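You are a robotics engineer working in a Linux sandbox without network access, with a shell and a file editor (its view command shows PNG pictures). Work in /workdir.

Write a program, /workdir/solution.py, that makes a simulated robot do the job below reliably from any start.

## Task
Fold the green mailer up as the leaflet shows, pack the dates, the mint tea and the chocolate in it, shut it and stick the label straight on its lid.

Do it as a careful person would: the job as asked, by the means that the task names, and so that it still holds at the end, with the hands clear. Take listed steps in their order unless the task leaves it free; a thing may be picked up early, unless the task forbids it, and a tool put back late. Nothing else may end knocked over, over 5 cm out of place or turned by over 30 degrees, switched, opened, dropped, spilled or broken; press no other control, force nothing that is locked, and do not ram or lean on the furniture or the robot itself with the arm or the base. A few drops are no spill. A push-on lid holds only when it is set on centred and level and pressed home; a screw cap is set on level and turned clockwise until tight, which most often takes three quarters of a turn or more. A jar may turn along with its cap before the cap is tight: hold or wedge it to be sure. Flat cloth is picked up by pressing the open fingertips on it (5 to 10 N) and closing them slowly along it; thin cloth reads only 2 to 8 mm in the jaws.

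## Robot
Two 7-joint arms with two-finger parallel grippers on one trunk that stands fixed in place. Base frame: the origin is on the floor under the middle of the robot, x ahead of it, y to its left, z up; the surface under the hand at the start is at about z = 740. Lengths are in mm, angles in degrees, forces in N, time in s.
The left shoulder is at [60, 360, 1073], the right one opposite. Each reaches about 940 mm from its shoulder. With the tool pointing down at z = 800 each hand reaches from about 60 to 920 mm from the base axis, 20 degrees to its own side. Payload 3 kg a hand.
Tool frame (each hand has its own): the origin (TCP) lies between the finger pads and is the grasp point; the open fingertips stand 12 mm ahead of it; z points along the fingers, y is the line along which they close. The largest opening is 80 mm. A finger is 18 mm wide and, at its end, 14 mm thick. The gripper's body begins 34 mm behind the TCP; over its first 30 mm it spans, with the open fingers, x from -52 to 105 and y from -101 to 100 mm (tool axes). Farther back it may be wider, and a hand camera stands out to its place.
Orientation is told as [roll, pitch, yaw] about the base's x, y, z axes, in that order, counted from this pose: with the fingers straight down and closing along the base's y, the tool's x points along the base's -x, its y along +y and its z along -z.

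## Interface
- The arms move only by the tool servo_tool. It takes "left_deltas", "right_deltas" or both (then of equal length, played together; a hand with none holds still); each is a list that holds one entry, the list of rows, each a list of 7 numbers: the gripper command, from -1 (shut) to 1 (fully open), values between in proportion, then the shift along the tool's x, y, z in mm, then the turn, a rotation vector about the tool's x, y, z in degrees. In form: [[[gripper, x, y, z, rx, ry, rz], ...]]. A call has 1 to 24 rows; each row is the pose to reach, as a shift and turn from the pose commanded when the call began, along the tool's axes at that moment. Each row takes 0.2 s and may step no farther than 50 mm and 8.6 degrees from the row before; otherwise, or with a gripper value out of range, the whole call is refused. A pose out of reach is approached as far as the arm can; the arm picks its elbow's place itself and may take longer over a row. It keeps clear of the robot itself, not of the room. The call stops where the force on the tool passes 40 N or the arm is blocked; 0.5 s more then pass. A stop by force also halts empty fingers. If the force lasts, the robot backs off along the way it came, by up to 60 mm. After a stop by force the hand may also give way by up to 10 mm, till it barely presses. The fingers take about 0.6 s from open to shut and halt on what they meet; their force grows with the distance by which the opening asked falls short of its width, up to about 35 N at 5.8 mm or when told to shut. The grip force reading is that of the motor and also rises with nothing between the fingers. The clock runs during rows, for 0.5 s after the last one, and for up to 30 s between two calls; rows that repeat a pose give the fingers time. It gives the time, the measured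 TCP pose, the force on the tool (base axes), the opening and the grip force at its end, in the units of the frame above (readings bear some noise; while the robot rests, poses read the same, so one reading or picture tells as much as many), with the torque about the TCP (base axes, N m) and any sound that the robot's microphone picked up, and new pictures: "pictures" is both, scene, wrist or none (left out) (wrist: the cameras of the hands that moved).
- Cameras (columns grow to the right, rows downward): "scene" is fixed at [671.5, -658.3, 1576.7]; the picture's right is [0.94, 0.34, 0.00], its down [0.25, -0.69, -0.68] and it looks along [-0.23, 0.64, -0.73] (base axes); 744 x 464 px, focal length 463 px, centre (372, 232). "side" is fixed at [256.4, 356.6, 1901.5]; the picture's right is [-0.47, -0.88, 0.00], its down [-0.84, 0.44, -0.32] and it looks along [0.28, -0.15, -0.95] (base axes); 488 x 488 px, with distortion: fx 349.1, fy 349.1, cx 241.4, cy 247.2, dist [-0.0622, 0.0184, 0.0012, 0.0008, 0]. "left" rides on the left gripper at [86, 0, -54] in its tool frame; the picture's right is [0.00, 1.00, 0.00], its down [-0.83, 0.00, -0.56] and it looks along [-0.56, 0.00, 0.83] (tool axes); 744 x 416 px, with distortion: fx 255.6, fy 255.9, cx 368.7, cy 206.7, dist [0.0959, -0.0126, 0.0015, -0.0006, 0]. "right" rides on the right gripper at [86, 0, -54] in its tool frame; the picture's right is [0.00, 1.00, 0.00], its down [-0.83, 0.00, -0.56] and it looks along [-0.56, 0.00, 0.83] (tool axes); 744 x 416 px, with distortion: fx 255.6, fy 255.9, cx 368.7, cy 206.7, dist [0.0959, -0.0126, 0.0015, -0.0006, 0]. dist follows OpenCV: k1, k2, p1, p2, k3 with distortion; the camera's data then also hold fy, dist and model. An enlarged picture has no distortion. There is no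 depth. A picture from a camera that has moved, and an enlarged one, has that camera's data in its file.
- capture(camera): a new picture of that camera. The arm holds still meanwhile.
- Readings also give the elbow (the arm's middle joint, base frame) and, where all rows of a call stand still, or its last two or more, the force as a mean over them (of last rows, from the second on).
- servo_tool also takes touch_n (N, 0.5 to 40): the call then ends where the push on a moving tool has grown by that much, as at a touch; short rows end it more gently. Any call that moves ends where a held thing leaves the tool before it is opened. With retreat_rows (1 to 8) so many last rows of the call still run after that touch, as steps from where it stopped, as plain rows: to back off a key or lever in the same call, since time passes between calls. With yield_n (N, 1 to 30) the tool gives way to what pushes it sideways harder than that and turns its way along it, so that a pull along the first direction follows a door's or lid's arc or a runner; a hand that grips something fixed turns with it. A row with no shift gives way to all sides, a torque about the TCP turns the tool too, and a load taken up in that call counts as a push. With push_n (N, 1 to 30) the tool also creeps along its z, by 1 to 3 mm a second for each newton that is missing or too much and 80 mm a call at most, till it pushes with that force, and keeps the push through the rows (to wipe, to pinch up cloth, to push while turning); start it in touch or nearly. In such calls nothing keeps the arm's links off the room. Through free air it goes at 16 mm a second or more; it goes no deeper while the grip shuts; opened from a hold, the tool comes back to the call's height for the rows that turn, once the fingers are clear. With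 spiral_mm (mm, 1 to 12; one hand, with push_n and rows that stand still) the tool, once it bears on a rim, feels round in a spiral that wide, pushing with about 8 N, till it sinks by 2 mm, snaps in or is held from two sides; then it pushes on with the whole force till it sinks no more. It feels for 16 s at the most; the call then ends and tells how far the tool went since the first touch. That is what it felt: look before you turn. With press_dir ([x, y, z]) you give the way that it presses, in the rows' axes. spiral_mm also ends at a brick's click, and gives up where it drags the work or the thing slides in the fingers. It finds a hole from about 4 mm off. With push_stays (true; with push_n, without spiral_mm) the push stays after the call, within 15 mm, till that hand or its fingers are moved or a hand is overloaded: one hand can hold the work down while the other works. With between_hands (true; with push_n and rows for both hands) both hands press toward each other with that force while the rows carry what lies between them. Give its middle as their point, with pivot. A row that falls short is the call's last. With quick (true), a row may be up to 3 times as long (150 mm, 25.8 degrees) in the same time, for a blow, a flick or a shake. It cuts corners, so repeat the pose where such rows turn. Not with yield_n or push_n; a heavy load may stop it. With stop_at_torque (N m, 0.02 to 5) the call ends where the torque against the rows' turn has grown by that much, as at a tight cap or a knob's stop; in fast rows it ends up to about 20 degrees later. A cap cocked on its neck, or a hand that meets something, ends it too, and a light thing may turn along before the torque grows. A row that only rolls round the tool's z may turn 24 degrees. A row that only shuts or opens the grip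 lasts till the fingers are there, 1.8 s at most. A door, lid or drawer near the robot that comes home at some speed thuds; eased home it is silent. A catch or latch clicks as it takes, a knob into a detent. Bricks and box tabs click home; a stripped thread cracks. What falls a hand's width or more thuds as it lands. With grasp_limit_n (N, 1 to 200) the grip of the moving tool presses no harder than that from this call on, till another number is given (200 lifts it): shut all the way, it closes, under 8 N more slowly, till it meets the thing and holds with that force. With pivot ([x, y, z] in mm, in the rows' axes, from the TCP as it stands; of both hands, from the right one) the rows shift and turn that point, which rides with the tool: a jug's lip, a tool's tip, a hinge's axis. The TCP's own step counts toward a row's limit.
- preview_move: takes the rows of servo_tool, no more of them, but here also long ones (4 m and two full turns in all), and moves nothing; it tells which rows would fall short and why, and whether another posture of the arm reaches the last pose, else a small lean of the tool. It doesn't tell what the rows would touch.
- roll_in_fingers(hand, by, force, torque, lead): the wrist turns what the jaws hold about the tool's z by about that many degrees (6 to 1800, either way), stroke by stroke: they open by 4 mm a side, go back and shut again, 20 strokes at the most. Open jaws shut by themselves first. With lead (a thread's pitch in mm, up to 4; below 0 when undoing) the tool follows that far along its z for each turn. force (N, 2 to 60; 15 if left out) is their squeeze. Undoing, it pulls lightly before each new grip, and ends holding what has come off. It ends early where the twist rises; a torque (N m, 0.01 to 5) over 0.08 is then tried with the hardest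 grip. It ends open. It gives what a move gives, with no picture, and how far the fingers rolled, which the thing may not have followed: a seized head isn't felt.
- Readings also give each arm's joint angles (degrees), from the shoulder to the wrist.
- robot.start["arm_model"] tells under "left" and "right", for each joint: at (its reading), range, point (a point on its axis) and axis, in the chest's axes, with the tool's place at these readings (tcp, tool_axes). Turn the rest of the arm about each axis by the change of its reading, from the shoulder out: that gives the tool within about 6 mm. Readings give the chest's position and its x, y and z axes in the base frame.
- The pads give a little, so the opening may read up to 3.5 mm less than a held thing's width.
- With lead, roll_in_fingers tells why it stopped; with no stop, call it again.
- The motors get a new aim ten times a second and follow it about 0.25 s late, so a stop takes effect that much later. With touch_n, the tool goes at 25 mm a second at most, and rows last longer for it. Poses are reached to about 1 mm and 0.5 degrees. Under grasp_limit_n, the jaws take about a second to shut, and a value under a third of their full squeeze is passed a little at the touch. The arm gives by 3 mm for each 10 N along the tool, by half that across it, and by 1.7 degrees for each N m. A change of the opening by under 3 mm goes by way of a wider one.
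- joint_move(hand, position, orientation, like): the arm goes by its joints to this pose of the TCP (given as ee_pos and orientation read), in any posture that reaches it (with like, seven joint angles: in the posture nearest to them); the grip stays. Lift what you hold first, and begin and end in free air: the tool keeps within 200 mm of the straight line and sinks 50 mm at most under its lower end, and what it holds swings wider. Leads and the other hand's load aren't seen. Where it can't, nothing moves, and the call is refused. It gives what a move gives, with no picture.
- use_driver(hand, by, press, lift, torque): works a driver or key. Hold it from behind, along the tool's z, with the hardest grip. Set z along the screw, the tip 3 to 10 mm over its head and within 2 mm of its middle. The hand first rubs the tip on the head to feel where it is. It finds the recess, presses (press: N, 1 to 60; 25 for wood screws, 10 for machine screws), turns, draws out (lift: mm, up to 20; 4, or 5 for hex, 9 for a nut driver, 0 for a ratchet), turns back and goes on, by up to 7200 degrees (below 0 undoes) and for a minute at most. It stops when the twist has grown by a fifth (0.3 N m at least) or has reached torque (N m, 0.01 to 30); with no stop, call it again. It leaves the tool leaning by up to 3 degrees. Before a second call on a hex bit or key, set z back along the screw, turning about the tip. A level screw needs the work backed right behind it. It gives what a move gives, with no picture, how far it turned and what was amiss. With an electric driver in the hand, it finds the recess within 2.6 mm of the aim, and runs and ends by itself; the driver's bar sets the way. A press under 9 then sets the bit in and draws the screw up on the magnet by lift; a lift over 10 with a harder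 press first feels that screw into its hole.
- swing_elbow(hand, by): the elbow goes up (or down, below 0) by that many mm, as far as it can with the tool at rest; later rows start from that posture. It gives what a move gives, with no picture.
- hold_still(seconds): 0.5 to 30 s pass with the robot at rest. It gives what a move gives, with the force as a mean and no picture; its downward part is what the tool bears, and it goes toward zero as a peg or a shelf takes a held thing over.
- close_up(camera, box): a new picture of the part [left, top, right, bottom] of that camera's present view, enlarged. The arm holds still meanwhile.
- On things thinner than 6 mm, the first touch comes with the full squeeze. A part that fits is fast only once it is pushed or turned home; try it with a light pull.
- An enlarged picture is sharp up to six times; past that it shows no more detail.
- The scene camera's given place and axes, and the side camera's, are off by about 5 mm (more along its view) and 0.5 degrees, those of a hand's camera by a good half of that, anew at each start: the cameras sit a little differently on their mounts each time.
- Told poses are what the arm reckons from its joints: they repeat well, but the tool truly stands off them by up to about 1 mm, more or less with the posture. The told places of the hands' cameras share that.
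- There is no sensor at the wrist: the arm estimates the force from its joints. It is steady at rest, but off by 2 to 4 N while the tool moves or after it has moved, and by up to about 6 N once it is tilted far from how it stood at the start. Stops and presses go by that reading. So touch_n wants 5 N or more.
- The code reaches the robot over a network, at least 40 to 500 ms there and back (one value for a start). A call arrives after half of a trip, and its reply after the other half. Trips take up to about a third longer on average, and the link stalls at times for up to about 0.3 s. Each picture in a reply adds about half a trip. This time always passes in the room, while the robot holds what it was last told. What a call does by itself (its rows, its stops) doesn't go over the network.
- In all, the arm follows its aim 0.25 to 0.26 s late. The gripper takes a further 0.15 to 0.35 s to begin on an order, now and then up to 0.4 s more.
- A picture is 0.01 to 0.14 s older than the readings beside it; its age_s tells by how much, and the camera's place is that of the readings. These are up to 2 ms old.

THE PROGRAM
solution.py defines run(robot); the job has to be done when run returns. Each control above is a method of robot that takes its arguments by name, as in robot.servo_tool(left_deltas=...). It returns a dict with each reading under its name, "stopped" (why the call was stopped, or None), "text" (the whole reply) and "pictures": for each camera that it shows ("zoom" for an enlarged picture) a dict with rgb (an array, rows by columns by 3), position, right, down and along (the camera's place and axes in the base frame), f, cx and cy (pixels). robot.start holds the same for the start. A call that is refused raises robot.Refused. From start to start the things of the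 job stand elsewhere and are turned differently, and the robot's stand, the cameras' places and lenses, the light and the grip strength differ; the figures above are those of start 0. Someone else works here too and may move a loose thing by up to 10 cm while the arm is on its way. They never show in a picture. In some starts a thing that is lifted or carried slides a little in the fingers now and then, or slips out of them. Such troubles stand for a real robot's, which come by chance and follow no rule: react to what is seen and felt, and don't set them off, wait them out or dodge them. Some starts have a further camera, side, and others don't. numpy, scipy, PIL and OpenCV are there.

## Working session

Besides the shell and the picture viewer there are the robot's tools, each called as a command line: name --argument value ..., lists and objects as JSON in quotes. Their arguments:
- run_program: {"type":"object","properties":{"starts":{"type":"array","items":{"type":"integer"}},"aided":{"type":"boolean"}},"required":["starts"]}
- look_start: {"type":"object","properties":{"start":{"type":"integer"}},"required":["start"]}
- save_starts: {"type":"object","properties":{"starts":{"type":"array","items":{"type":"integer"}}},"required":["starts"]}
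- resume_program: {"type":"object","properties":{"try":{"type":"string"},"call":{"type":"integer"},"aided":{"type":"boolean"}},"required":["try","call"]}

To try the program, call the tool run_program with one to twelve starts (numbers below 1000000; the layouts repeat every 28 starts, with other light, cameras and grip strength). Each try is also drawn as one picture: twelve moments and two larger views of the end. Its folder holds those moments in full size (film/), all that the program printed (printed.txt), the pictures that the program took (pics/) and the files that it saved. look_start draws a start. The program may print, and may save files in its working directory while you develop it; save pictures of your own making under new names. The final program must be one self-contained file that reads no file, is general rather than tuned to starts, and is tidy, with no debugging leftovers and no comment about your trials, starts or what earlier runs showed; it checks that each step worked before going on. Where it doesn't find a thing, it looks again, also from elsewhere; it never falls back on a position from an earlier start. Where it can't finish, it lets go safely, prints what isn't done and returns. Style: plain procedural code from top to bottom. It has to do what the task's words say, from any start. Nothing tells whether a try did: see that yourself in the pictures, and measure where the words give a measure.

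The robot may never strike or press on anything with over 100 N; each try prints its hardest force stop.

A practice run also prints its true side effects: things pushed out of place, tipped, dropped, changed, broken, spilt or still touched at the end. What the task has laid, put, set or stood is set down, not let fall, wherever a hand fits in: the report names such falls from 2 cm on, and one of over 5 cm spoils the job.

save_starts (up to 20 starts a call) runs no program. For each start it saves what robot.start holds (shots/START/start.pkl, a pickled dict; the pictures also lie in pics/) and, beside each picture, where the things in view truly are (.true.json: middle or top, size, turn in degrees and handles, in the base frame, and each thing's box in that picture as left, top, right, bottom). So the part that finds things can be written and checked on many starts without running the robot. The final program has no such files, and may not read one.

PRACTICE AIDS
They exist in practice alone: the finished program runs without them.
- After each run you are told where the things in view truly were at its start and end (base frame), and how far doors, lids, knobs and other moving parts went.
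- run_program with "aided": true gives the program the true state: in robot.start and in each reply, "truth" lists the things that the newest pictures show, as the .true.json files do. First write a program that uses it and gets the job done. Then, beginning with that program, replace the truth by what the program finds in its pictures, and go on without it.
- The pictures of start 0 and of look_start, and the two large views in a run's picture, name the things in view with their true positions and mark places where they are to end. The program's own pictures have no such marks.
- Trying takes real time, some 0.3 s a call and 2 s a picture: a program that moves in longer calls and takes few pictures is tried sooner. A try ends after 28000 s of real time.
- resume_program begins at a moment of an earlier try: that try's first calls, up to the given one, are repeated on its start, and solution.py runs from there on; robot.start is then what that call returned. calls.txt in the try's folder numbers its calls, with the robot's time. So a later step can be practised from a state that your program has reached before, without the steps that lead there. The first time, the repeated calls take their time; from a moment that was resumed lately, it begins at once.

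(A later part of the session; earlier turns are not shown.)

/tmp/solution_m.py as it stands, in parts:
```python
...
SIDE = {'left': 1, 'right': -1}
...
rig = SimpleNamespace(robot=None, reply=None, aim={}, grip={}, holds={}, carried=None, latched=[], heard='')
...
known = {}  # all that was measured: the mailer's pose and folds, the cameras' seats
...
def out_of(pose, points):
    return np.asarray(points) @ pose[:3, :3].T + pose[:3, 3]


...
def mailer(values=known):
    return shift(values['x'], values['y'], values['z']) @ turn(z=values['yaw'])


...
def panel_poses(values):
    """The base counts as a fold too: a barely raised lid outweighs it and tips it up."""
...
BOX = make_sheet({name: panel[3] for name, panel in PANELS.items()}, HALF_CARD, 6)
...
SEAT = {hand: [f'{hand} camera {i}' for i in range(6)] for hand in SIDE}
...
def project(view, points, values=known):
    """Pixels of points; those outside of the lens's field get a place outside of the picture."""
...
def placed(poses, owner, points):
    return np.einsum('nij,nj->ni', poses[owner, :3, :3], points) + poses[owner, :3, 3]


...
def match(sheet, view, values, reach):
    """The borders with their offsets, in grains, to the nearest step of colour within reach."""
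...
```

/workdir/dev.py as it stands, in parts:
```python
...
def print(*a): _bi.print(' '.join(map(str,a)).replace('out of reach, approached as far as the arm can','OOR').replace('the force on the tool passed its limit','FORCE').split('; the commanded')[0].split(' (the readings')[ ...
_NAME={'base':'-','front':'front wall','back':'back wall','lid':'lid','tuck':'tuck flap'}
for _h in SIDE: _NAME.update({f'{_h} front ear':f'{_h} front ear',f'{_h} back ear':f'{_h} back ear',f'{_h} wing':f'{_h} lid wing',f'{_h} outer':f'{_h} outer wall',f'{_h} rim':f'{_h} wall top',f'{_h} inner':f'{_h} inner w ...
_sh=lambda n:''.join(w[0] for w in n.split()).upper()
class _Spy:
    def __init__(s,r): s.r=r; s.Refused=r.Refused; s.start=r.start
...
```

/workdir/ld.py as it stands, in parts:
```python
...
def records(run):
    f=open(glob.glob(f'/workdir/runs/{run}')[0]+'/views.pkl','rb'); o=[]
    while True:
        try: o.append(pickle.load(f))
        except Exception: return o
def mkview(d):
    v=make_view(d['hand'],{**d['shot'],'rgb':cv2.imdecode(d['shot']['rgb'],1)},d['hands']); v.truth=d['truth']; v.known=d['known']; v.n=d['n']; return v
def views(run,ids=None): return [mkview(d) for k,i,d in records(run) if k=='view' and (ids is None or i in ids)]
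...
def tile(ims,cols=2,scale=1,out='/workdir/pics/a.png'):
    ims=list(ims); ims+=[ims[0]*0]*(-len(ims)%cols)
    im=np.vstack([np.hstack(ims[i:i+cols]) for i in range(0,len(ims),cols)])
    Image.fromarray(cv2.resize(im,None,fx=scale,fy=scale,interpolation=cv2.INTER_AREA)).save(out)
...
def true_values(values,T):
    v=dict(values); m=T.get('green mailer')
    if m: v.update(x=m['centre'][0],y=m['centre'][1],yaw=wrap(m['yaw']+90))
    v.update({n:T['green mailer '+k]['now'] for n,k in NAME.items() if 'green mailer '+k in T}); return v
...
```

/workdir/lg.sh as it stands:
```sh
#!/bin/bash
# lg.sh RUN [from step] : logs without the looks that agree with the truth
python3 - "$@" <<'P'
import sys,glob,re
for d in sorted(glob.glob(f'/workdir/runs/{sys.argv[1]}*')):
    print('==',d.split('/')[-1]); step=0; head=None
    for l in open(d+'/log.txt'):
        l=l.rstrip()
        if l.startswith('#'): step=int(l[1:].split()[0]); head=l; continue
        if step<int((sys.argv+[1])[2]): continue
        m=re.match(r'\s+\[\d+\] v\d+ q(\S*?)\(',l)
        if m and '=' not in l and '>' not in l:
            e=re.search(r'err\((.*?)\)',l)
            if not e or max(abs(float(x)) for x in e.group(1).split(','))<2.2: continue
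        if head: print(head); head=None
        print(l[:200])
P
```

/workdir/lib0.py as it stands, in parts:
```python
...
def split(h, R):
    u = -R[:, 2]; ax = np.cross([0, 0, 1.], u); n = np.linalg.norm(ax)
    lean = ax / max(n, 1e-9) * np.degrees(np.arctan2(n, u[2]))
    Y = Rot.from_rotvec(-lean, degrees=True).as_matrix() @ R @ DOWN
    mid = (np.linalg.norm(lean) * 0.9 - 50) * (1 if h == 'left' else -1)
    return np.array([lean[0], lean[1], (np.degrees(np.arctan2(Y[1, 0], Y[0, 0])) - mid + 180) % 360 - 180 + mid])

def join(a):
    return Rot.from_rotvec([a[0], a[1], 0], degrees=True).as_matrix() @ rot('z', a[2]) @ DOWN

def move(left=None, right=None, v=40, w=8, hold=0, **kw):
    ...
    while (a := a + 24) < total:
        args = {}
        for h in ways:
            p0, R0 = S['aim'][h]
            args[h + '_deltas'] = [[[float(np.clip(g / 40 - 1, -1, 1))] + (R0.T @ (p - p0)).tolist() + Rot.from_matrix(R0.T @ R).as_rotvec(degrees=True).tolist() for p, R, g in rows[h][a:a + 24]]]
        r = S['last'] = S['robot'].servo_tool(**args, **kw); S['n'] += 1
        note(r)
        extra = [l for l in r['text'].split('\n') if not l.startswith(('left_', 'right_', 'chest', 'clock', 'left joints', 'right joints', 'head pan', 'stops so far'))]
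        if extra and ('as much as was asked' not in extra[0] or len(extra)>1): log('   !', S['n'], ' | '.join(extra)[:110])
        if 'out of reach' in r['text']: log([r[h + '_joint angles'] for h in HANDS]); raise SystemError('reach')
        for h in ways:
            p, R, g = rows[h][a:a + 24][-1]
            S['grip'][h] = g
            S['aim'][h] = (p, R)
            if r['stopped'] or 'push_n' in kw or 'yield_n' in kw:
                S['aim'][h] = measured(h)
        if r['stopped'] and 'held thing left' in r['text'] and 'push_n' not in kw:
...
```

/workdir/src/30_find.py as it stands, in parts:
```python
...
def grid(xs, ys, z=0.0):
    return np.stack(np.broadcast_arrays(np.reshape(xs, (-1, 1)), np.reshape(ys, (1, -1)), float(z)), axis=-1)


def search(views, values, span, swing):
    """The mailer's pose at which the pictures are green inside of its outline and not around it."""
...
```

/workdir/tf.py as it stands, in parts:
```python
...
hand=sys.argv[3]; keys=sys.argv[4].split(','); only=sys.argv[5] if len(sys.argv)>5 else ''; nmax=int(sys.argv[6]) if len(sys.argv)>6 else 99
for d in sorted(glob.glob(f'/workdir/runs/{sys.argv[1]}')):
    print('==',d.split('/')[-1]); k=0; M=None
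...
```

```bash
cd /workdir && python3 - <<'E'
import json
for s,ns in((12,(223,224,225)),(7,(231,232,233)),(8,(202,203,204)),(2,(206,207,208)),(20,(222,223,224))):
  for l in open(f'/workdir/runs/070_start{s}/trace.jsonl'):
    d=json.loads(l)
    if d['n']==ns[0]:
        t=d['truth']; t=t['things'] if isinstance(t,dict) else t
        print(s,d['n'],d['left_grip_width'],d['left_grasp_force'],d['right_grasp_force'],d['left_ft_torque'],[(x['name'][13:],x['centre'],x.get('pivot'),x.get('tilt'),x.get('foot_top_z'),x.get('now')) for x in t if x['name'] in('green mailer','green mailer left inner wall','green mailer left wall top')])
E
python3 - <<'E'
exec(open('/workdir/ld.py').read())
vs=views('070_start8',[4,5,6,7]); known.update(vs[-1].known); 
R=records('070_start8'); L={i:d for k,i,d in R if k=='look'}; known.update(L[min(L)]['before'])
ims=[]
for v in vs[2:]:
    s=SIDE[v.hand]*-1
    P=out_of(mailer(),grid(np.arange(-60,60,.25),s*np.arange(60,280,.25),3)); ims.append(cv2.remap(v.shot['rgb'],np.float32(project(v,P)),None,cv2.INTER_CUBIC))
tile(ims,1)
E
```

```text
12 223 18.3 21.8 22.5 [-0.35, -0.22, -0.08] [('', [533.0, 35.0, 741.0], None, 0, [740.0, 743.0], None), ('left inner wall', [533.0, 123.0, 780.0], [533.0, 132.0, 815.0], None, None, 79.5), ('left wall top', [533.0, 135.0, 815.0], [533.0, 139.0, 814.0], None, None, 86.6)]
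7 231 18.0 21.4 22.8 [-0.39, 0.2, -0.05] [('', [458.0, 41.0, 741.0], None, 0, [740.0, 743.0], None), ('left inner wall', [460.0, 130.0, 781.0], [460.0, 138.0, 815.0], None, None, 82.5), ('left wall top', [460.0, 142.0, 815.0], [461.0, 145.0, 814.0], None, None, 84.7)]
8 202 17.6 27.5 27.2 [-0.27, -0.16, 0.17] [('', [453.0, 33.0, 741.0], None, 0, [740.0, 743.0], None), ('left inner wall', [451.0, 122.0, 781.0], [451.0, 131.0, 815.0], None, None, 81.8), ('left wall top', [451.0, 134.0, 815.0], [451.0, 137.0, 814.0], None, None, 85.0)]
2 206 9.0 43.7 44.0 [-0.04, -0.27, -0.01] [('', [532.0, 35.0, 741.0], None, 0, [740.0, 743.0], None), ('left inner wall', [531.0, 132.0, 781.0], [531.0, 131.0, 817.0], None, None, 110.1), ('left wall top', [531.0, 134.0, 816.0], [531.0, 138.0, 814.0], None, None, 70.0)]
20 222 9.0 35.7 35.7 [0.31, -0.08, -0.1] [('', [545.0, -40.0, 741.0], None, 0, [740.0, 743.0], None), ('left inner wall', [568.0, 54.0, 781.0], [568.0, 54.0, 817.0], None, None, 111.0), ('left wall top', [569.0, 57.0, 816.0], [570.0, 60.0, 814.0], None, None, 69.1)]
```

View /workdir/pics/a.png

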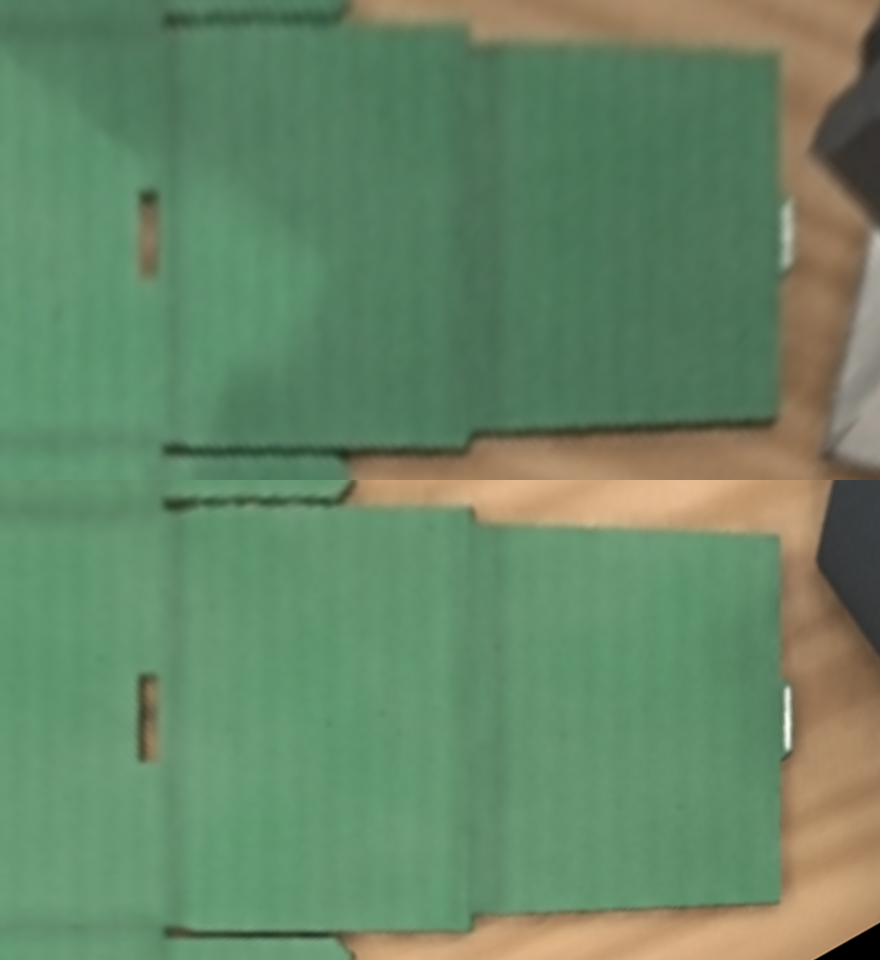

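```bash
cd /workdir && ./lg.sh 070_start24 | cut -c1-150 | head -44; python3 tf.py '070_start24' 7 left,right FW,BW,LBE,LOW,LWT,LIW,box raise_side;  python3 tf.py '070_start12' 7 left,right FW,BW,LBE,LOW,LWT,LIW,box raise_side 7; python3 tf.py '070_start8' 7 left,right FW,BW,LBE,LOW,LWT,LIW,box raise_side 7
```

```text
== 070_start24
#1 [13] t=19 raising the front wall
  [32] v13 q.99(421) (411,-36,-27) err(-0.1,-1.1,-0.1) F=39
  T F=39
#2 [33] t=61 raising the back wall
  [41] v17 q.96(210 RO) (407,-34,-27) err(-0.5,-0.7,-0.2) F=45/45
  [49] v19 q.99(480) (462,-30,-5) err(-0.0,-0.7,0.1) F=39
  [65] v25 q.97(143) (461,-31,-6) err(-0.6,-1.3,-0.5) B=14/12 L=-4
  [69] v27 q.97(462) (462,-31,-6) err(-2.0,-0.8,-0.5) tilt12 B=12
  T B=12 RW=4
#3 [70] t=132 folding the back wall
  [73] v29 q.98(365) (462,-29,-6) err(-2.2,0.6,-0.5) tilt12
  [92] v33 q.97(219) (459,-29,-6) err(-0.5,0.6,-0.2) B=87 LBE=-14/-13 RBE=-15/-13
  T B=148 LBE=-13 RBE=-13
#4 [93] t=191 folding the front wall
  [102] v35 q.99(291) (465,-30,-5) err(-0.4,0.2,-0.2) F=85 LFE=-5/-5 RFE=-4/-5
  T F=85 B=88 LFE=-5 RFE=-5
#6 [111] t=228 folding the left ears
  [139] v45 q.93(145) (468,-31,-6) err(1.6,-0.9,0.2) LFE=87/86 LBE=87/87
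  T B=79 LFE=86 LBE=87
#7 [140] t=286 raising the left wall
  [154] v47 q.94(226 LFE) (466,-31,-5) err(0.6,-3.2,0.2) B=79/78 LO=9 LI=31/29
Setback in raising the left wall: the left outer stands at 9 degrees
  T LO=11 LI=29
  [166] v51 q.91(279 RO) (468,-30,-5) err(2.2,-2.0,0.0)
  [174] v53 q.94(217 LFE) (468,-31,-5) err(0.4,-2.6,-0.7)
  [188] v55 q.83(185 LFE LI) (470,-31,-5) err(0.0,-3.3,-0.7) B=78/78 LO=28 LI=37/30
  T LO=27 RBE=-9
#8 [189] t=373 squaring the back wall
  [195] v57 q.83(184 LFE LI) (470,-30,-4) err(0.0,-3.5,-0.4) B=88/88 LI=38/30
  T B=88
#9 [196] t=389 rolling the left wall in
  [209] v59 q.75(126 LFE LO LR LI) (471,-30,-5) err(0.9,-2.7,-0.7) LO=17 LR=92 LI=90/29
Setback in rolling the left wall in: the left outer stands at 17 degrees
  T LO=20
  [218] v61 q.84(306 LO LR LI)>.85(309 LO LR LI) (470,-28,-4) err(-0.1,-1.4,-0.4) LI=89/29
  [221] v63 q.74(161 LO LR LI RO)>.36(-97 B T LFE LBE) (472,-29,-4) err(2.3,-2.1,-0.5) LI=89/29 RW=-1/4
  [229] v65 q.75(129 LFE LO LR LI) (471,-29,-4) err(-0.1,-2.0,-0.4) LW=-3/1 LI=89/29 RW=-1/4
  [243] v67 q.77(119 LFE LO) (472,-29,-5) err(0.9,-2.8,-0.6) LW=-3/1 LO=91 LR=93 LI=90/23 RW=-1/4
Setback in rolling the left wall in: the tab did not click home
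  T B=83 LO=10 LI=23
  [252] v69 q.82(348 LFE LO LR LI)>.88(410 LFE LR LI) (472,-28,-4) err(0.5,-2.0,-0.3) LFE=1/86 LI=86/23
  [255] v71 q.81(229 LR LI) (471,-28,-4) err(0.2,-2.4,-0.3) LI=86/23
  [262] v73 q.83(163 LI) (471,-28,-4) err(0.1,-2.4,-0.1) LW=-3/1 LI=86/23
== 070_start24
141 1015 (7,185,70)g80 F(1,-2,-1) (-50,-64,73)g2 F(1,3,-1) FW=82 BW=79 LBE=87 LOW=0 LWT=-0 LIW=0  box [461.0, -26.0] -6.0 10
142 1016 (10,183,70)g80 F(2,-2,-1) (-49,-64,81)g2 F(2,3,-4) FW=78 BW=79 LBE=87 LOW=0 LWT=-0 LIW=0  box [461.0, -24.0] -5.0 14
143 1017 (-19,263,37)g1 F(0,0,-2) (-50,-64,81)g2 F(2,2,-3) FW=78 BW=79 LOW=0 LWT=-0 LIW=0  box [461.0, -24.0] -5.0 14
144 1018 (-19,247,34)g1 F(3,7,3) (-50,-62,80)g3 F(1,-5,-3) FW=88 BW=78 LOW=-26 LWT=14 LIW=38  box [461.0, -29.0] -5.0 5
145 1019 (-21,243,45)g2 F(5,6,4) (-54,-60,53)g3 F(0,-7,2) FW=87 BW=78 LOW=0 LWT=6 LIW=36  box [464.0, -31.0] -5.0 0
149 1021 (-25,135,125)g1 F(2,-0,1) (-54,-61,51)g3 F(-2,-5,16) FW=88 BW=78 LBE=87 LOW=43 LWT=14 LIW=57  box [465.0, -29.0] -5.0 1
151 1023 (-24,258,83)g1 F(2,-1,-2) (-54,-60,51)g3 F(-3,-6,18) FW=87 BW=78 LOW=11 LWT=1 LIW=29  box [465.0, -29.0] -5.0 0
175 1015 (-14,195,170)g80 F(2,0,-1) (-49,-65,74)g2 F(-0,2,-4) FW=82 BW=78 LWT=1 LIW=29  box [463.0, -25.0] -5.0 11
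176 1016 (-14,194,171)g80 F(2,-0,-1) (-48,-65,82)g2 F(-0,2,-4) FW=78 BW=78 LOW=11 LWT=1 LIW=29  box [463.0, -24.0] -5.0 15
177 1017 (-25,263,38)g2 F(0,1,-1) (-48,-65,82)g2 F(2,2,-2) FW=78 BW=78 LOW=11 LWT=1 LIW=29  box [463.0, -24.0] -5.0 15
178 1018 (-25,239,33)g2 F(-0,-0,-2) (-48,-65,82)g2 F(2,2,-2) FW=78 BW=78 LOW=11 LWT=1 LIW=29  box [463.0, -24.0] -5.0 15
179 1019 (-32,236,43)g2 F(1,-1,-2) (-54,-61,54)g2 F(1,2,1) FW=86 BW=78 LOW=11 LWT=1 LIW=29  box [469.0, -28.0] -5.0 1
183 1021 (-31,133,125)g2 F(3,2,-2) (-53,-61,52)g2 F(-3,0,17) FW=87 BW=78 LBE=87 LOW=56 LWT=7 LIW=46  box [469.0, -28.0] -5.0 0
185 1023 (-29,256,83)g2 F(1,-0,1) (-55,-60,52)g2 F(-2,-1,16) FW=87 BW=78 LOW=27 LWT=1 LIW=30  box [470.0, -28.0] -4.0 0
== 070_start12
164 1015 (10,183,70)g80 F(1,1,3) (-50,-63,74)g3 F(-1,1,-0) FW=82 BW=78 LBE=89 LOW=0 LWT=-0 LIW=0  box [523.0, 37.0] 0.0 11
165 1016 (8,184,70)g80 F(1,1,3) (-48,-63,82)g3 F(0,0,0) FW=78 BW=78 LBE=89 LOW=0 LWT=-0 LIW=0  box [522.0, 36.0] -1.0 14
166 1017 (-22,263,37)g1 F(-0,-0,2) (-48,-63,82)g3 F(-0,1,1) FW=78 BW=78 LOW=0 LWT=-0 LIW=0  box [522.0, 36.0] -1.0 15
167 1018 (-17,255,33)g2 F(-0,6,2) (-49,-51,81)g3 F(-1,-3,0) FW=86 BW=77 LOW=6 LWT=11 LIW=11  box [522.0, 23.0] 0.0 9
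168 1019 (-29,237,43)g1 F(-0,1,2) (-54,-59,54)g3 F(-0,1,1) FW=87 BW=77 LOW=1 LWT=0 LIW=0  box [529.0, 32.0] -1.0 1
172 1021 (-28,133,124)g1 F(-2,2,2) (-54,-59,52)g3 F(-2,-1,18) FW=87 BW=77 LBE=89 LOW=1 LWT=0  box [529.0, 33.0] -1.0 0
174 1023 (-29,256,83)g1 F(1,2,2) (-53,-59,52)g3 F(-2,-2,18) FW=87 BW=77 LOW=1 LWT=0 LIW=0  box [529.0, 33.0] -1.0 0
== 070_start8
177 1015 (8,185,70)g80 F(2,-4,1) (-51,-62,73)g3 F(1,1,-2) FW=82 BW=78 LBE=86 LOW=0 LWT=-0 LIW=0  box [446.0, 34.0] 1.0 10
178 1016 (8,186,70)g80 F(2,-5,1) (-50,-62,81)g3 F(1,-1,-3) FW=78 BW=78 LBE=86 LOW=0 LWT=-0 LIW=0  box [447.0, 33.0] 1.0 14
179 1017 (-22,266,37)g2 F(1,-3,1) (-50,-62,81)g3 F(0,0,-2) FW=77 BW=78 LOW=0 LWT=-0 LIW=0  box [447.0, 33.0] 1.0 14
180 1018 (-19,255,34)g2 F(4,7,4) (-48,-58,79)g2 F(-1,-9,-3) FW=79 BW=77 LOW=-4 LWT=11 LIW=12  box [445.0, 25.0] 1.0 13
181 1019 (-26,242,43)g2 F(3,-1,2) (-54,-58,54)g2 F(0,-3,1) FW=88 BW=77 LOW=8 LWT=12 LIW=18  box [451.0, 28.0] 1.0 1
185 1021 (-28,136,125)g2 F(2,-2,1) (-54,-58,51)g3 F(-3,-4,16) FW=88 BW=77 LBE=86 LOW=70 LWT=9 LIW=13  box [452.0, 30.0] 1.0 0
187 1023 (-27,259,83)g2 F(2,-2,1) (-54,-59,51)g3 F(-1,-4,18) FW=87 BW=77 LOW=35 LWT=3 LIW=7  box [452.0, 31.0] 1.0 0
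```

```bash
cd /workdir && python3 - <<'E'
import json,glob,numpy as np
for d in sorted(glob.glob('/workdir/runs/070*'))+['/workdir/runs/068_start5']:
  prev=None
  for l in open(d+'/trace.jsonl'):
    r=json.loads(l)
    if not r['where'] or 'raise_side' not in r['where'][-1]: k=0; continue
    k+=1; h='left' if r['step']==7 else 'right'
    t=r['truth']; t=t['things'] if isinstance(t,dict) else t; T={x['name']:x for x in t}; w=T.get(f'green mailer {h} inner wall')
    if k==3 and w and r[h+'_ee_pos'][2]<800: prev=(np.round(np.subtract(w['handles'][0],[r['known'][a] for a in 'xyz'])).tolist(),w['axis'],T['green mailer']['tilt'],T['green mailer'].get('foot_top_z'))
    if k==4 and prev: print(d[-11:],h,prev,'->',[T.get(f'green mailer {h} {n}',{}).get('now') for n in('outer wall','wall top','inner wall')],r[h+'_contact_force']); prev=None
E
```

```text
070_start12 left ([-6.0, 252.0, 38.0], [0.97, 0.0, -0.24], 15, [742.0, 783.0]) -> [6.2, 11.4, 11.3] [-0.1, 5.8, 1.6]
070_start12 left ([-6.0, 252.0, 39.0], [0.97, 0.01, -0.24], 15, [742.0, 783.0]) -> [3.2, 2.4, 2.1] [0.7, 5.0, 0.7]
/070_start2 left ([-7.0, 252.0, 40.0], [0.97, 0.02, -0.24], 14, [742.0, 784.0]) -> [2.7, 2.2, 2.0] [2.4, 5.9, 5.9]
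/070_start2 right ([-6.0, -250.0, 48.0], [-1.0, 0.01, 0.08], 6, [759.0, 784.0]) -> [1.6, 0.3, 0.2] [0.1, -0.5, -0.4]
070_start20 left ([55.0, 246.0, 41.0], [0.94, -0.22, -0.24], 15, [742.0, 785.0]) -> [2.8, 1.9, 1.6] [-1.1, 3.1, 1.5]
070_start20 right ([-26.0, -247.0, 48.0], [-0.99, 0.09, 0.07], 6, [759.0, 783.0]) -> [1.1, 0.5, 0.3] [-2.0, 0.4, -1.1]
070_start24 left ([16.0, 253.0, 41.0], [0.97, -0.07, -0.24], 14, [742.0, 784.0]) -> [-26.3, 14.5, 37.9] [3.2, 6.9, 3.0]
070_start24 left ([27.0, 231.0, 96.0], [0.97, -0.06, -0.24], 15, [742.0, 785.0]) -> [10.9, 1.0, 29.1] [-0.5, -0.4, -1.9]
070_start24 right ([-1.0, -250.0, 39.0], [-0.96, 0.0, 0.26], 16, [740.0, 784.0]) -> [4.1, 11.2, 11.5] [5.9, -5.0, -0.5]
070_start24 right ([13.0, -227.0, 98.0], [-0.97, 0.01, 0.26], 15, [740.0, 784.0]) -> [11.5, 21.1, 9.9] [3.7, -0.9, -0.9]
/070_start7 left ([2.0, 251.0, 38.0], [0.97, -0.02, -0.25], 15, [742.0, 783.0]) -> [3.2, 2.9, 2.7] [-1.5, 3.8, -4.2]
/070_start8 left ([-9.0, 250.0, 38.0], [0.97, 0.03, -0.24], 14, [742.0, 783.0]) -> [-4.0, 11.3, 12.5] [3.4, 7.1, 3.7]
/068_start5 left ([-3.0, 252.0, 39.0], [0.97, 0.01, -0.24], 15, [742.0, 784.0]) -> [2.9, 2.1, 1.9] [2.0, 2.8, -0.2]
/068_start5 right ([2.0, -250.0, 50.0], [-1.0, -0.01, 0.08], 6, [759.0, 785.0]) -> [1.3, 0.4, 0.3] [0.7, -5.9, 0.0]
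```

```bash
cd /workdir
cat > t_seat.py <<'E'
exec(open('/workdir/ld.py').read())
for run_ in sys.argv[1:]:
    R=records(run_); V={i:d for k,i,d in R if k=='view'}; L=[(i,d) for k,i,d in R if k=='look']
    K=L[0][1]['before']; known.update(K); names=SEAT['left']+SEAT['right']
    A=np.diag(np.array([3,3,4,.4,.4,.4]*2)**-2.); b=-A@[K[n] for n in names]; J=[];O=[]
    for i,d in L:
        if 'green mailer' not in d['truth'] or d['truth']['green mailer']['tilt']: continue
        rig.latched=d['latched']; tv=true_values(d['after'],d['truth']); tv['z']=740.
        for j in (i-1,i):
            v=mkview(V[j]); f=match(BOX,v,tv,6)
            if len(f.owner)<20 or f.strength.mean()<.8: continue
            P=placed(panel_poses(tv),f.owner,f.points); ok=f.strength>0
            J.append(np.transpose([((project(v,P,{**tv,n:tv[n]+.1})-f.pixels)*f.outward).sum(1)/f.grain/.1 for n in names])[ok]); O.append(f.offset[ok])
    J=np.vstack(J); O=np.concatenate(O); c=np.zeros(12)
    for s in (4,2,1.5,1.5):
        W=J.T*(.05/(1+((O-J@c)/s)**2)**2); c=np.linalg.solve(W@J+A,W@O+b)
    k=np.array([K[n] for n in names]); print(run_,'z',round(K['z'],1),'\n  survey',k.round(1).tolist(),'\n  error ',(-c).round(1).tolist())
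E
(python3 t_seat.py 070_start12 070_start24 070_start7 > /tmp/a.txt & python3 t_seat.py 070_start2 070_start20 070_start8 > /tmp/b.txt; wait); cat /tmp/a.txt /tmp/b.txt
```

```text
070_start12 z 739.9 
  survey [2.3, -0.3, -0.3, -0.3, -0.1, 0.1, 0.9, -0.8, -2.8, -0.1, 0.2, -0.0] 
  error  [-1.6, -0.8, 0.1, -0.3, 0.0, 0.1, 0.2, 0.4, -1.5, -0.1, -0.3, 0.1]
070_start24 z 740.0 
  survey [1.7, -3.7, -2.1, 0.2, -0.2, 0.2, 0.5, -0.7, 1.2, -0.4, 0.1, 0.2] 
  error  [-1.7, -0.2, -0.3, -0.2, 0.1, 0.2, 0.9, 1.0, -1.1, 0.1, -0.2, 0.1]
070_start7 z 740.0 
  survey [1.5, -0.5, 3.7, 0.1, -0.0, 0.0, -0.5, -0.6, -4.5, -0.1, 0.1, -0.3] 
  error  [0.0, 1.0, 0.1, -0.0, 0.0, 0.0, 0.2, 1.1, -1.1, 0.0, -0.2, 0.0]
070_start2 z 739.9 
  survey [-1.4, 0.3, 2.5, -0.2, -0.1, -0.2, 1.4, 1.3, -7.4, 0.3, 0.1, -0.0] 
  error  [-1.2, 0.1, 0.4, -0.0, 0.0, 0.0, 0.2, 0.2, -0.0, -0.0, -0.1, 0.0]
070_start20 z 739.9 
  survey [0.5, 0.8, -2.1, -0.4, -0.0, -0.1, 1.4, -1.9, -4.5, -0.1, -0.0, 0.1] 
  error  [-0.8, 0.4, -0.1, -0.0, 0.1, 0.0, 0.8, 0.2, -0.4, 0.1, -0.2, 0.1]
070_start8 z 739.8 
  survey [2.3, -1.5, -7.1, -0.1, -0.3, 0.1, -2.2, -0.6, -1.7, -0.0, -0.1, 0.1] 
  error  [-1.7, -0.2, -0.3, -0.1, 0.4, 0.0, 0.4, 1.1, -0.9, 0.1, -0.1, -0.1]
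```

```bash
cd /workdir && cat > lg.py <<'E'
"""lg.py RUN [from] [to]: only what is amiss"""
import sys,glob,re
a=int((sys.argv+[0])[2]); b=int((sys.argv+[99,99])[3]) if len(sys.argv)>3 else 99
for d in sorted(glob.glob(f'/workdir/runs/{sys.argv[1]}')):
    print('==',d.split('/')[-1]); step=0; head=None; L=[l.rstrip() for l in open(d+'/log.txt')]
    for i,l in enumerate(L):
        if l.startswith('#'): step=int(l[1:].split()[0]); head=l; continue
        if not a<=step<=b: continue
        near=any('Setback' in x for x in L[max(0,i-1):i+2])
        if 'feel:' in l and 'as much as' in l or 'heard' in l and 'click' in l or l.startswith('  T') and not near: continue
        if re.match(r'\s+\[\d+\] v\d+ q',l) and not near:
            e=re.search(r'err\((.*?)\)',l); bad=[m for m in re.findall(r' (\w+)=(-?\d+)/(-?\d+)',l) if abs(int(m[1])-int(m[2]))>8]
            q=float(re.search(r' q(\.\d+)',l).group(1))
            if q>.75 and not bad and (not e or max(abs(float(x)) for x in e.group(1).split(','))<3): continue
            l=re.sub(r' \w+=-?\d+(/-?\d+)?','',l)+''.join(' %s=%s/%s'%m for m in bad)
        if head: print(head); head=None
        print(l[:150])
E
python3 lg.py 070_start2; python3 lg.py 070_start20; python3 lg.py 070_start24 11 | grep -v " q\." 
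```

```text
== 070_start2
#0 [0] t=0 finding the things
  dates v7 err [3.0, 1.0, -0.1, 0.0]
  mint tea v7 err [-1.0, -3.0, -0.1, 0.0]
  chocolate v7 err [1.0, -3.0, -0.1, 0.0]
#3 [71] t=148 folding the back wall
  [79] v31 q.88(219 RFE) (500,36,1) err(-7.1,4.2,-1.0) tilt7 F=75/64
  [95] v37 q.96(266) (524,17,-18) err(-3.5,1.5,0.5) tilt9
#9 [202] t=454 rolling the left wall in
  [215] v65 q.95(178) (532,33,0) err(0.2,-1.2,0.2) LR=39/88
#22 [410] t=926 packing the chocolate
  chocolate v112 err [-0.3, -3.0, -0.1, 0.0]
#24 [437] t=984 shutting the lid
  ![456] ['shut_lid:1302'] stopped in row 7 (left hand): the held thing left the tool
#25 [469] t=1064 sticking the label on
  label v129 [-1.6, 1.1, 0.1, -0.0, -0.0, 0.6] ('err', [-1.0, 0.9, -0.0], np.float64(-0.4))
  label v130 [0.0, -1.8, 1.5, 0.0, -0.0, 0.1] ('err', [-0.5, -0.7, 1.5], np.float64(-0.3))
  label v131 [4.9, -0.8, 0.0, 0.0, -0.8, -3.7] ('err', [0.7, -0.8, -1.0], np.float64(-5.1))
#26 [494] t=1126 pressing the label down
  label v135 [-5.1, -2.0, -2.8, -0.3, -5.4, -0.4] ('err', [-1.3, -0.5, 0.9], np.float64(-0.6))
The label lies 0.4 degrees off square.
The mailer is folded, packed, shut and labelled.
END t= 1161.2
== 070_start20
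#0 [0] t=0 finding the things
  dates v7 err [0.0, -5.0, -0.1, -1.0]
  mint tea v7 err [3.0, -1.0, -0.1, -1.0]
#1 [13] t=20 raising the front wall
  ![25] ['raise_front_wall:902', 'lift_by_edge:876'] stopped in row 13 (right hand): FORCE at 40 N
Setback in raising the front wall: stopped in row 13 (right hand): FORCE at 40 N
  [34] v13 q.99(461) (595,91,-30) err(-0.2,0.6,0.3)
#2 [55] t=101 raising the back wall
  [63] v23 q.86(164 RO) (597,90,-31) err(-2.1,-0.3,0.6) F=56/42
#3 [93] t=176 folding the back wall
  [101] v37 q.91(225 RFE) (504,35,-1) err(-6.4,3.9,-0.1) tilt6 F=73/62
  [117] v43 q.96(265) (517,-41,-14) err(-4.1,1.2,-0.2) tilt8
#9 [218] t=454 rolling the left wall in
  [231] v69 q.94(174) (546,-40,-14) err(0.6,-1.5,0.2) LR=42/90
#21 [404] t=855 packing the mint tea
  ![413] ['pack:1264'] stopped in row 10 (left hand): the held thing left the tool
  heard[413] ['pack:1264'] thud
Setback in packing the mint tea: row 1 steps farther than a row can; nothing moved
  [421] v114 q.98(474) (531,27,-1) err(0.7,-0.5,-0.6)
#24 [478] t=1004 shutting the lid
  ![498] ['shut_lid:1302'] stopped in row 5 (left hand): the held thing left the tool
#25 [511] t=1081 sticking the label on
  label v141 [-0.9, -0.9, 0.1, 0.0, -0.0, -0.3] ('err', [-1.3, 0.4, 0.0], np.float64(-0.3))
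  label v142 [-0.1, -0.0, 1.0, 0.0, -0.0, 0.2] ('err', [-1.4, 0.5, 1.0], np.float64(-0.0))
  label v143 [6.2, 0.1, 0.0, -0.1, -1.0, -4.2] ('err', [-0.2, -0.2, -0.9], np.float64(-6.5))
#26 [536] t=1140 pressing the label down
  label v147 [-7.7, -0.1, -1.9, -1.3, -3.2, -1.1] ('err', [-1.2, 1.4, 0.9], np.float64(-0.6))
The label lies 1.1 degrees off square.
The mailer is folded, packed, shut and labelled.
END t= 1172.5
== 070_start24
#11 [286] t=566 folding the right ears
#12 [319] t=633 raising the right wall
Setback in raising the right wall: the right outer stands at 12 degrees
  T B=78 RO=41 RR=21 RI=10
#13 [368] t=718 squaring the back wall
#14 [375] t=735 rolling the right wall in
#15 [389] t=767 folding the right wing
#16 [399] t=798 changing hands
#17 [408] t=810 folding the tuck flap
#19 [457] t=909 opening the lid wide
#20 [467] t=934 packing the dates
#21 [487] t=973 packing the mint tea
#22 [506] t=1010 packing the chocolate
#23 [525] t=1048 changing hands
#24 [533] t=1063 shutting the lid
#25 [565] t=1136 sticking the label on
  label v149 [-1.5, -0.8, 0.0, -0.0, -0.0, -1.3] ('err', [-2.1, -0.5, -0.0], np.float64(-0.3))
  label v150 [0.1, 0.4, 2.2, 0.0, -0.0, -0.2] ('err', [-1.9, -0.2, 2.2], np.float64(-0.5))
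  label v151 [6.4, 2.4, -0.0, -0.1, -0.8, -4.0] ('err', [-1.1, -0.8, -2.1], np.float64(-5.7))
#26 [590] t=1194 pressing the label down
  label v155 [-6.7, -4.6, -1.9, -0.6, -4.8, -0.5] ('err', [-1.6, -0.8, 1.6], np.float64(-0.5))
The label lies 0.5 degrees off square.
The mailer is folded, packed, shut and labelled.
END t= 1225.4
```

```bash
cd /workdir && python3 tf.py '070_start*' 1 right,left FW,box lift_by 3 | cut -c1-130; python3 - <<'E'
import json
for l in open('/workdir/runs/070_start20/trace.jsonl'):
    d=json.loads(l)
    if 410<d['n']<452:
        t=d['truth']; t=t['things'] if isinstance(t,dict) else t; x=[(x['centre'],x['yaw'],x['tilt']) for x in t if x['name']=='mint tea']
        if d['n']<415 or 'good' in d['where'][-1]: print(d['n'],d['where'][-1],d['left_ee_pos'],d['left_grip_width'],x)
E
```

```text
== 070_start12
24 875 (5,-37,7)g80 F(-9,-4,21) (-146,38,9)g2 F(0,0,1) FW=0  box [567.0, -14.0] -6.0 0
25 876 (5,-37,7)g80 F(-1,-2,18) (-138,38,1)g0 F(-13,2,9) FW=0  box [571.0, -14.0] -6.0 0
26 877 (4,-37,8)g80 F(3,-1,16) (-88,35,64)g1 F(-4,0,4) FW=74  box [574.0, -14.0] -7.0 0
== 070_start2
24 875 (-148,-41,9)g2 F(2,2,-1) (4,34,8)g80 F(-4,8,26) FW=0  box [565.0, 95.0] 30.0 0
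25 876 (-138,-40,1)g1 F(-13,0,6) (4,34,9)g80 F(0,4,23) FW=0  box [567.0, 95.0] 30.0 0
26 877 (-87,-39,69)g2 F(-7,-0,17) (3,34,8)g80 F(5,3,22) FW=72  box [570.0, 97.0] 31.0 0
== 070_start20
24 875 (5,-35,8)g80 F(-5,-5,19) (-146,39,9)g1 F(-1,-2,0) FW=0  box [593.0, 92.0] -29.0 0
25 876 (4,-34,9)g80 F(-1,-0,2) (-141,38,1)g1 F(-1,-3,2) FW=0  box [595.0, 90.0] -30.0 0
26 876 (4,-34,9)g80 F(-1,-0,1) (-149,39,6)g1 F(-0,-4,-1) FW=0  box [595.0, 90.0] -30.0 0
== 070_start24
23 875 (5,-35,8)g80 F(-3,-1,20) (-146,40,9)g2 F(1,0,-0) FW=0  box [407.0, -33.0] -26.0 0
24 876 (5,-35,9)g80 F(1,-0,17) (-137,41,1)g0 F(-16,4,9) FW=-0  box [408.0, -34.0] -26.0 0
25 877 (4,-35,8)g80 F(3,0,16) (-87,37,64)g1 F(-2,0,6) FW=75  box [412.0, -35.0] -27.0 0
== 070_start7
23 875 (5,-34,8)g80 F(-4,-6,22) (-146,40,9)g3 F(-1,1,-0) FW=0  box [524.0, -4.0] -26.0 0
24 876 (5,-34,9)g80 F(2,-3,19) (-139,38,1)g0 F(-16,3,8) FW=0  box [527.0, -5.0] -27.0 0
25 877 (2,-34,9)g80 F(0,-1,-1) (-141,39,2)g3 F(-0,-0,-1) FW=1  box [530.0, -7.0] -27.0 0
== 070_start8
25 875 (-146,40,9)g2 F(0,0,-1) (6,-32,6)g80 F(5,-0,21) FW=0  box [606.0, 13.0] 154.0 0
26 876 (-137,39,2)g0 F(-14,1,-2) (6,-32,6)g80 F(8,-0,22) FW=1  box [605.0, 13.0] 153.0 0
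27 877 (-82,38,66)g2 F(-5,-0,1) (6,-32,6)g80 F(7,-0,21) FW=78  box [605.0, 13.0] 153.0 0
411 take_good:1243 [546.8, 438.3, 765.1] 44.8 [([582.0, 456.0, 757.0], -154.0, 0)]
412 take_good:1246 [547.0, 438.4, 886.5] 44.8 [([582.0, 456.0, 878.0], -154.0, 0)]
413 pack:1264 [534.2, 309.7, 886.6] 35.2 [([579.0, 375.0, 757.0], 176.0, 0)]
433 over_good:1200 [560.7, 445.8, 890.7] 80.0 [([579.0, 375.0, 757.0], 176.0, 0)]
435 over_good:1200 [554.7, 377.1, 815.8] 80.0 [([579.0, 375.0, 757.0], 176.0, 0)]
437 take_good:1237 [539.4, 378.7, 784.5] 57.9 [([579.0, 375.0, 757.0], 176.0, 0)]
439 take_good:1243 [539.8, 377.8, 764.7] 44.2 [([579.0, 375.0, 757.0], 176.0, 0)]
440 take_good:1246 [538.9, 378.5, 885.8] 44.2 [([578.0, 375.0, 878.0], 176.0, 0)]
```

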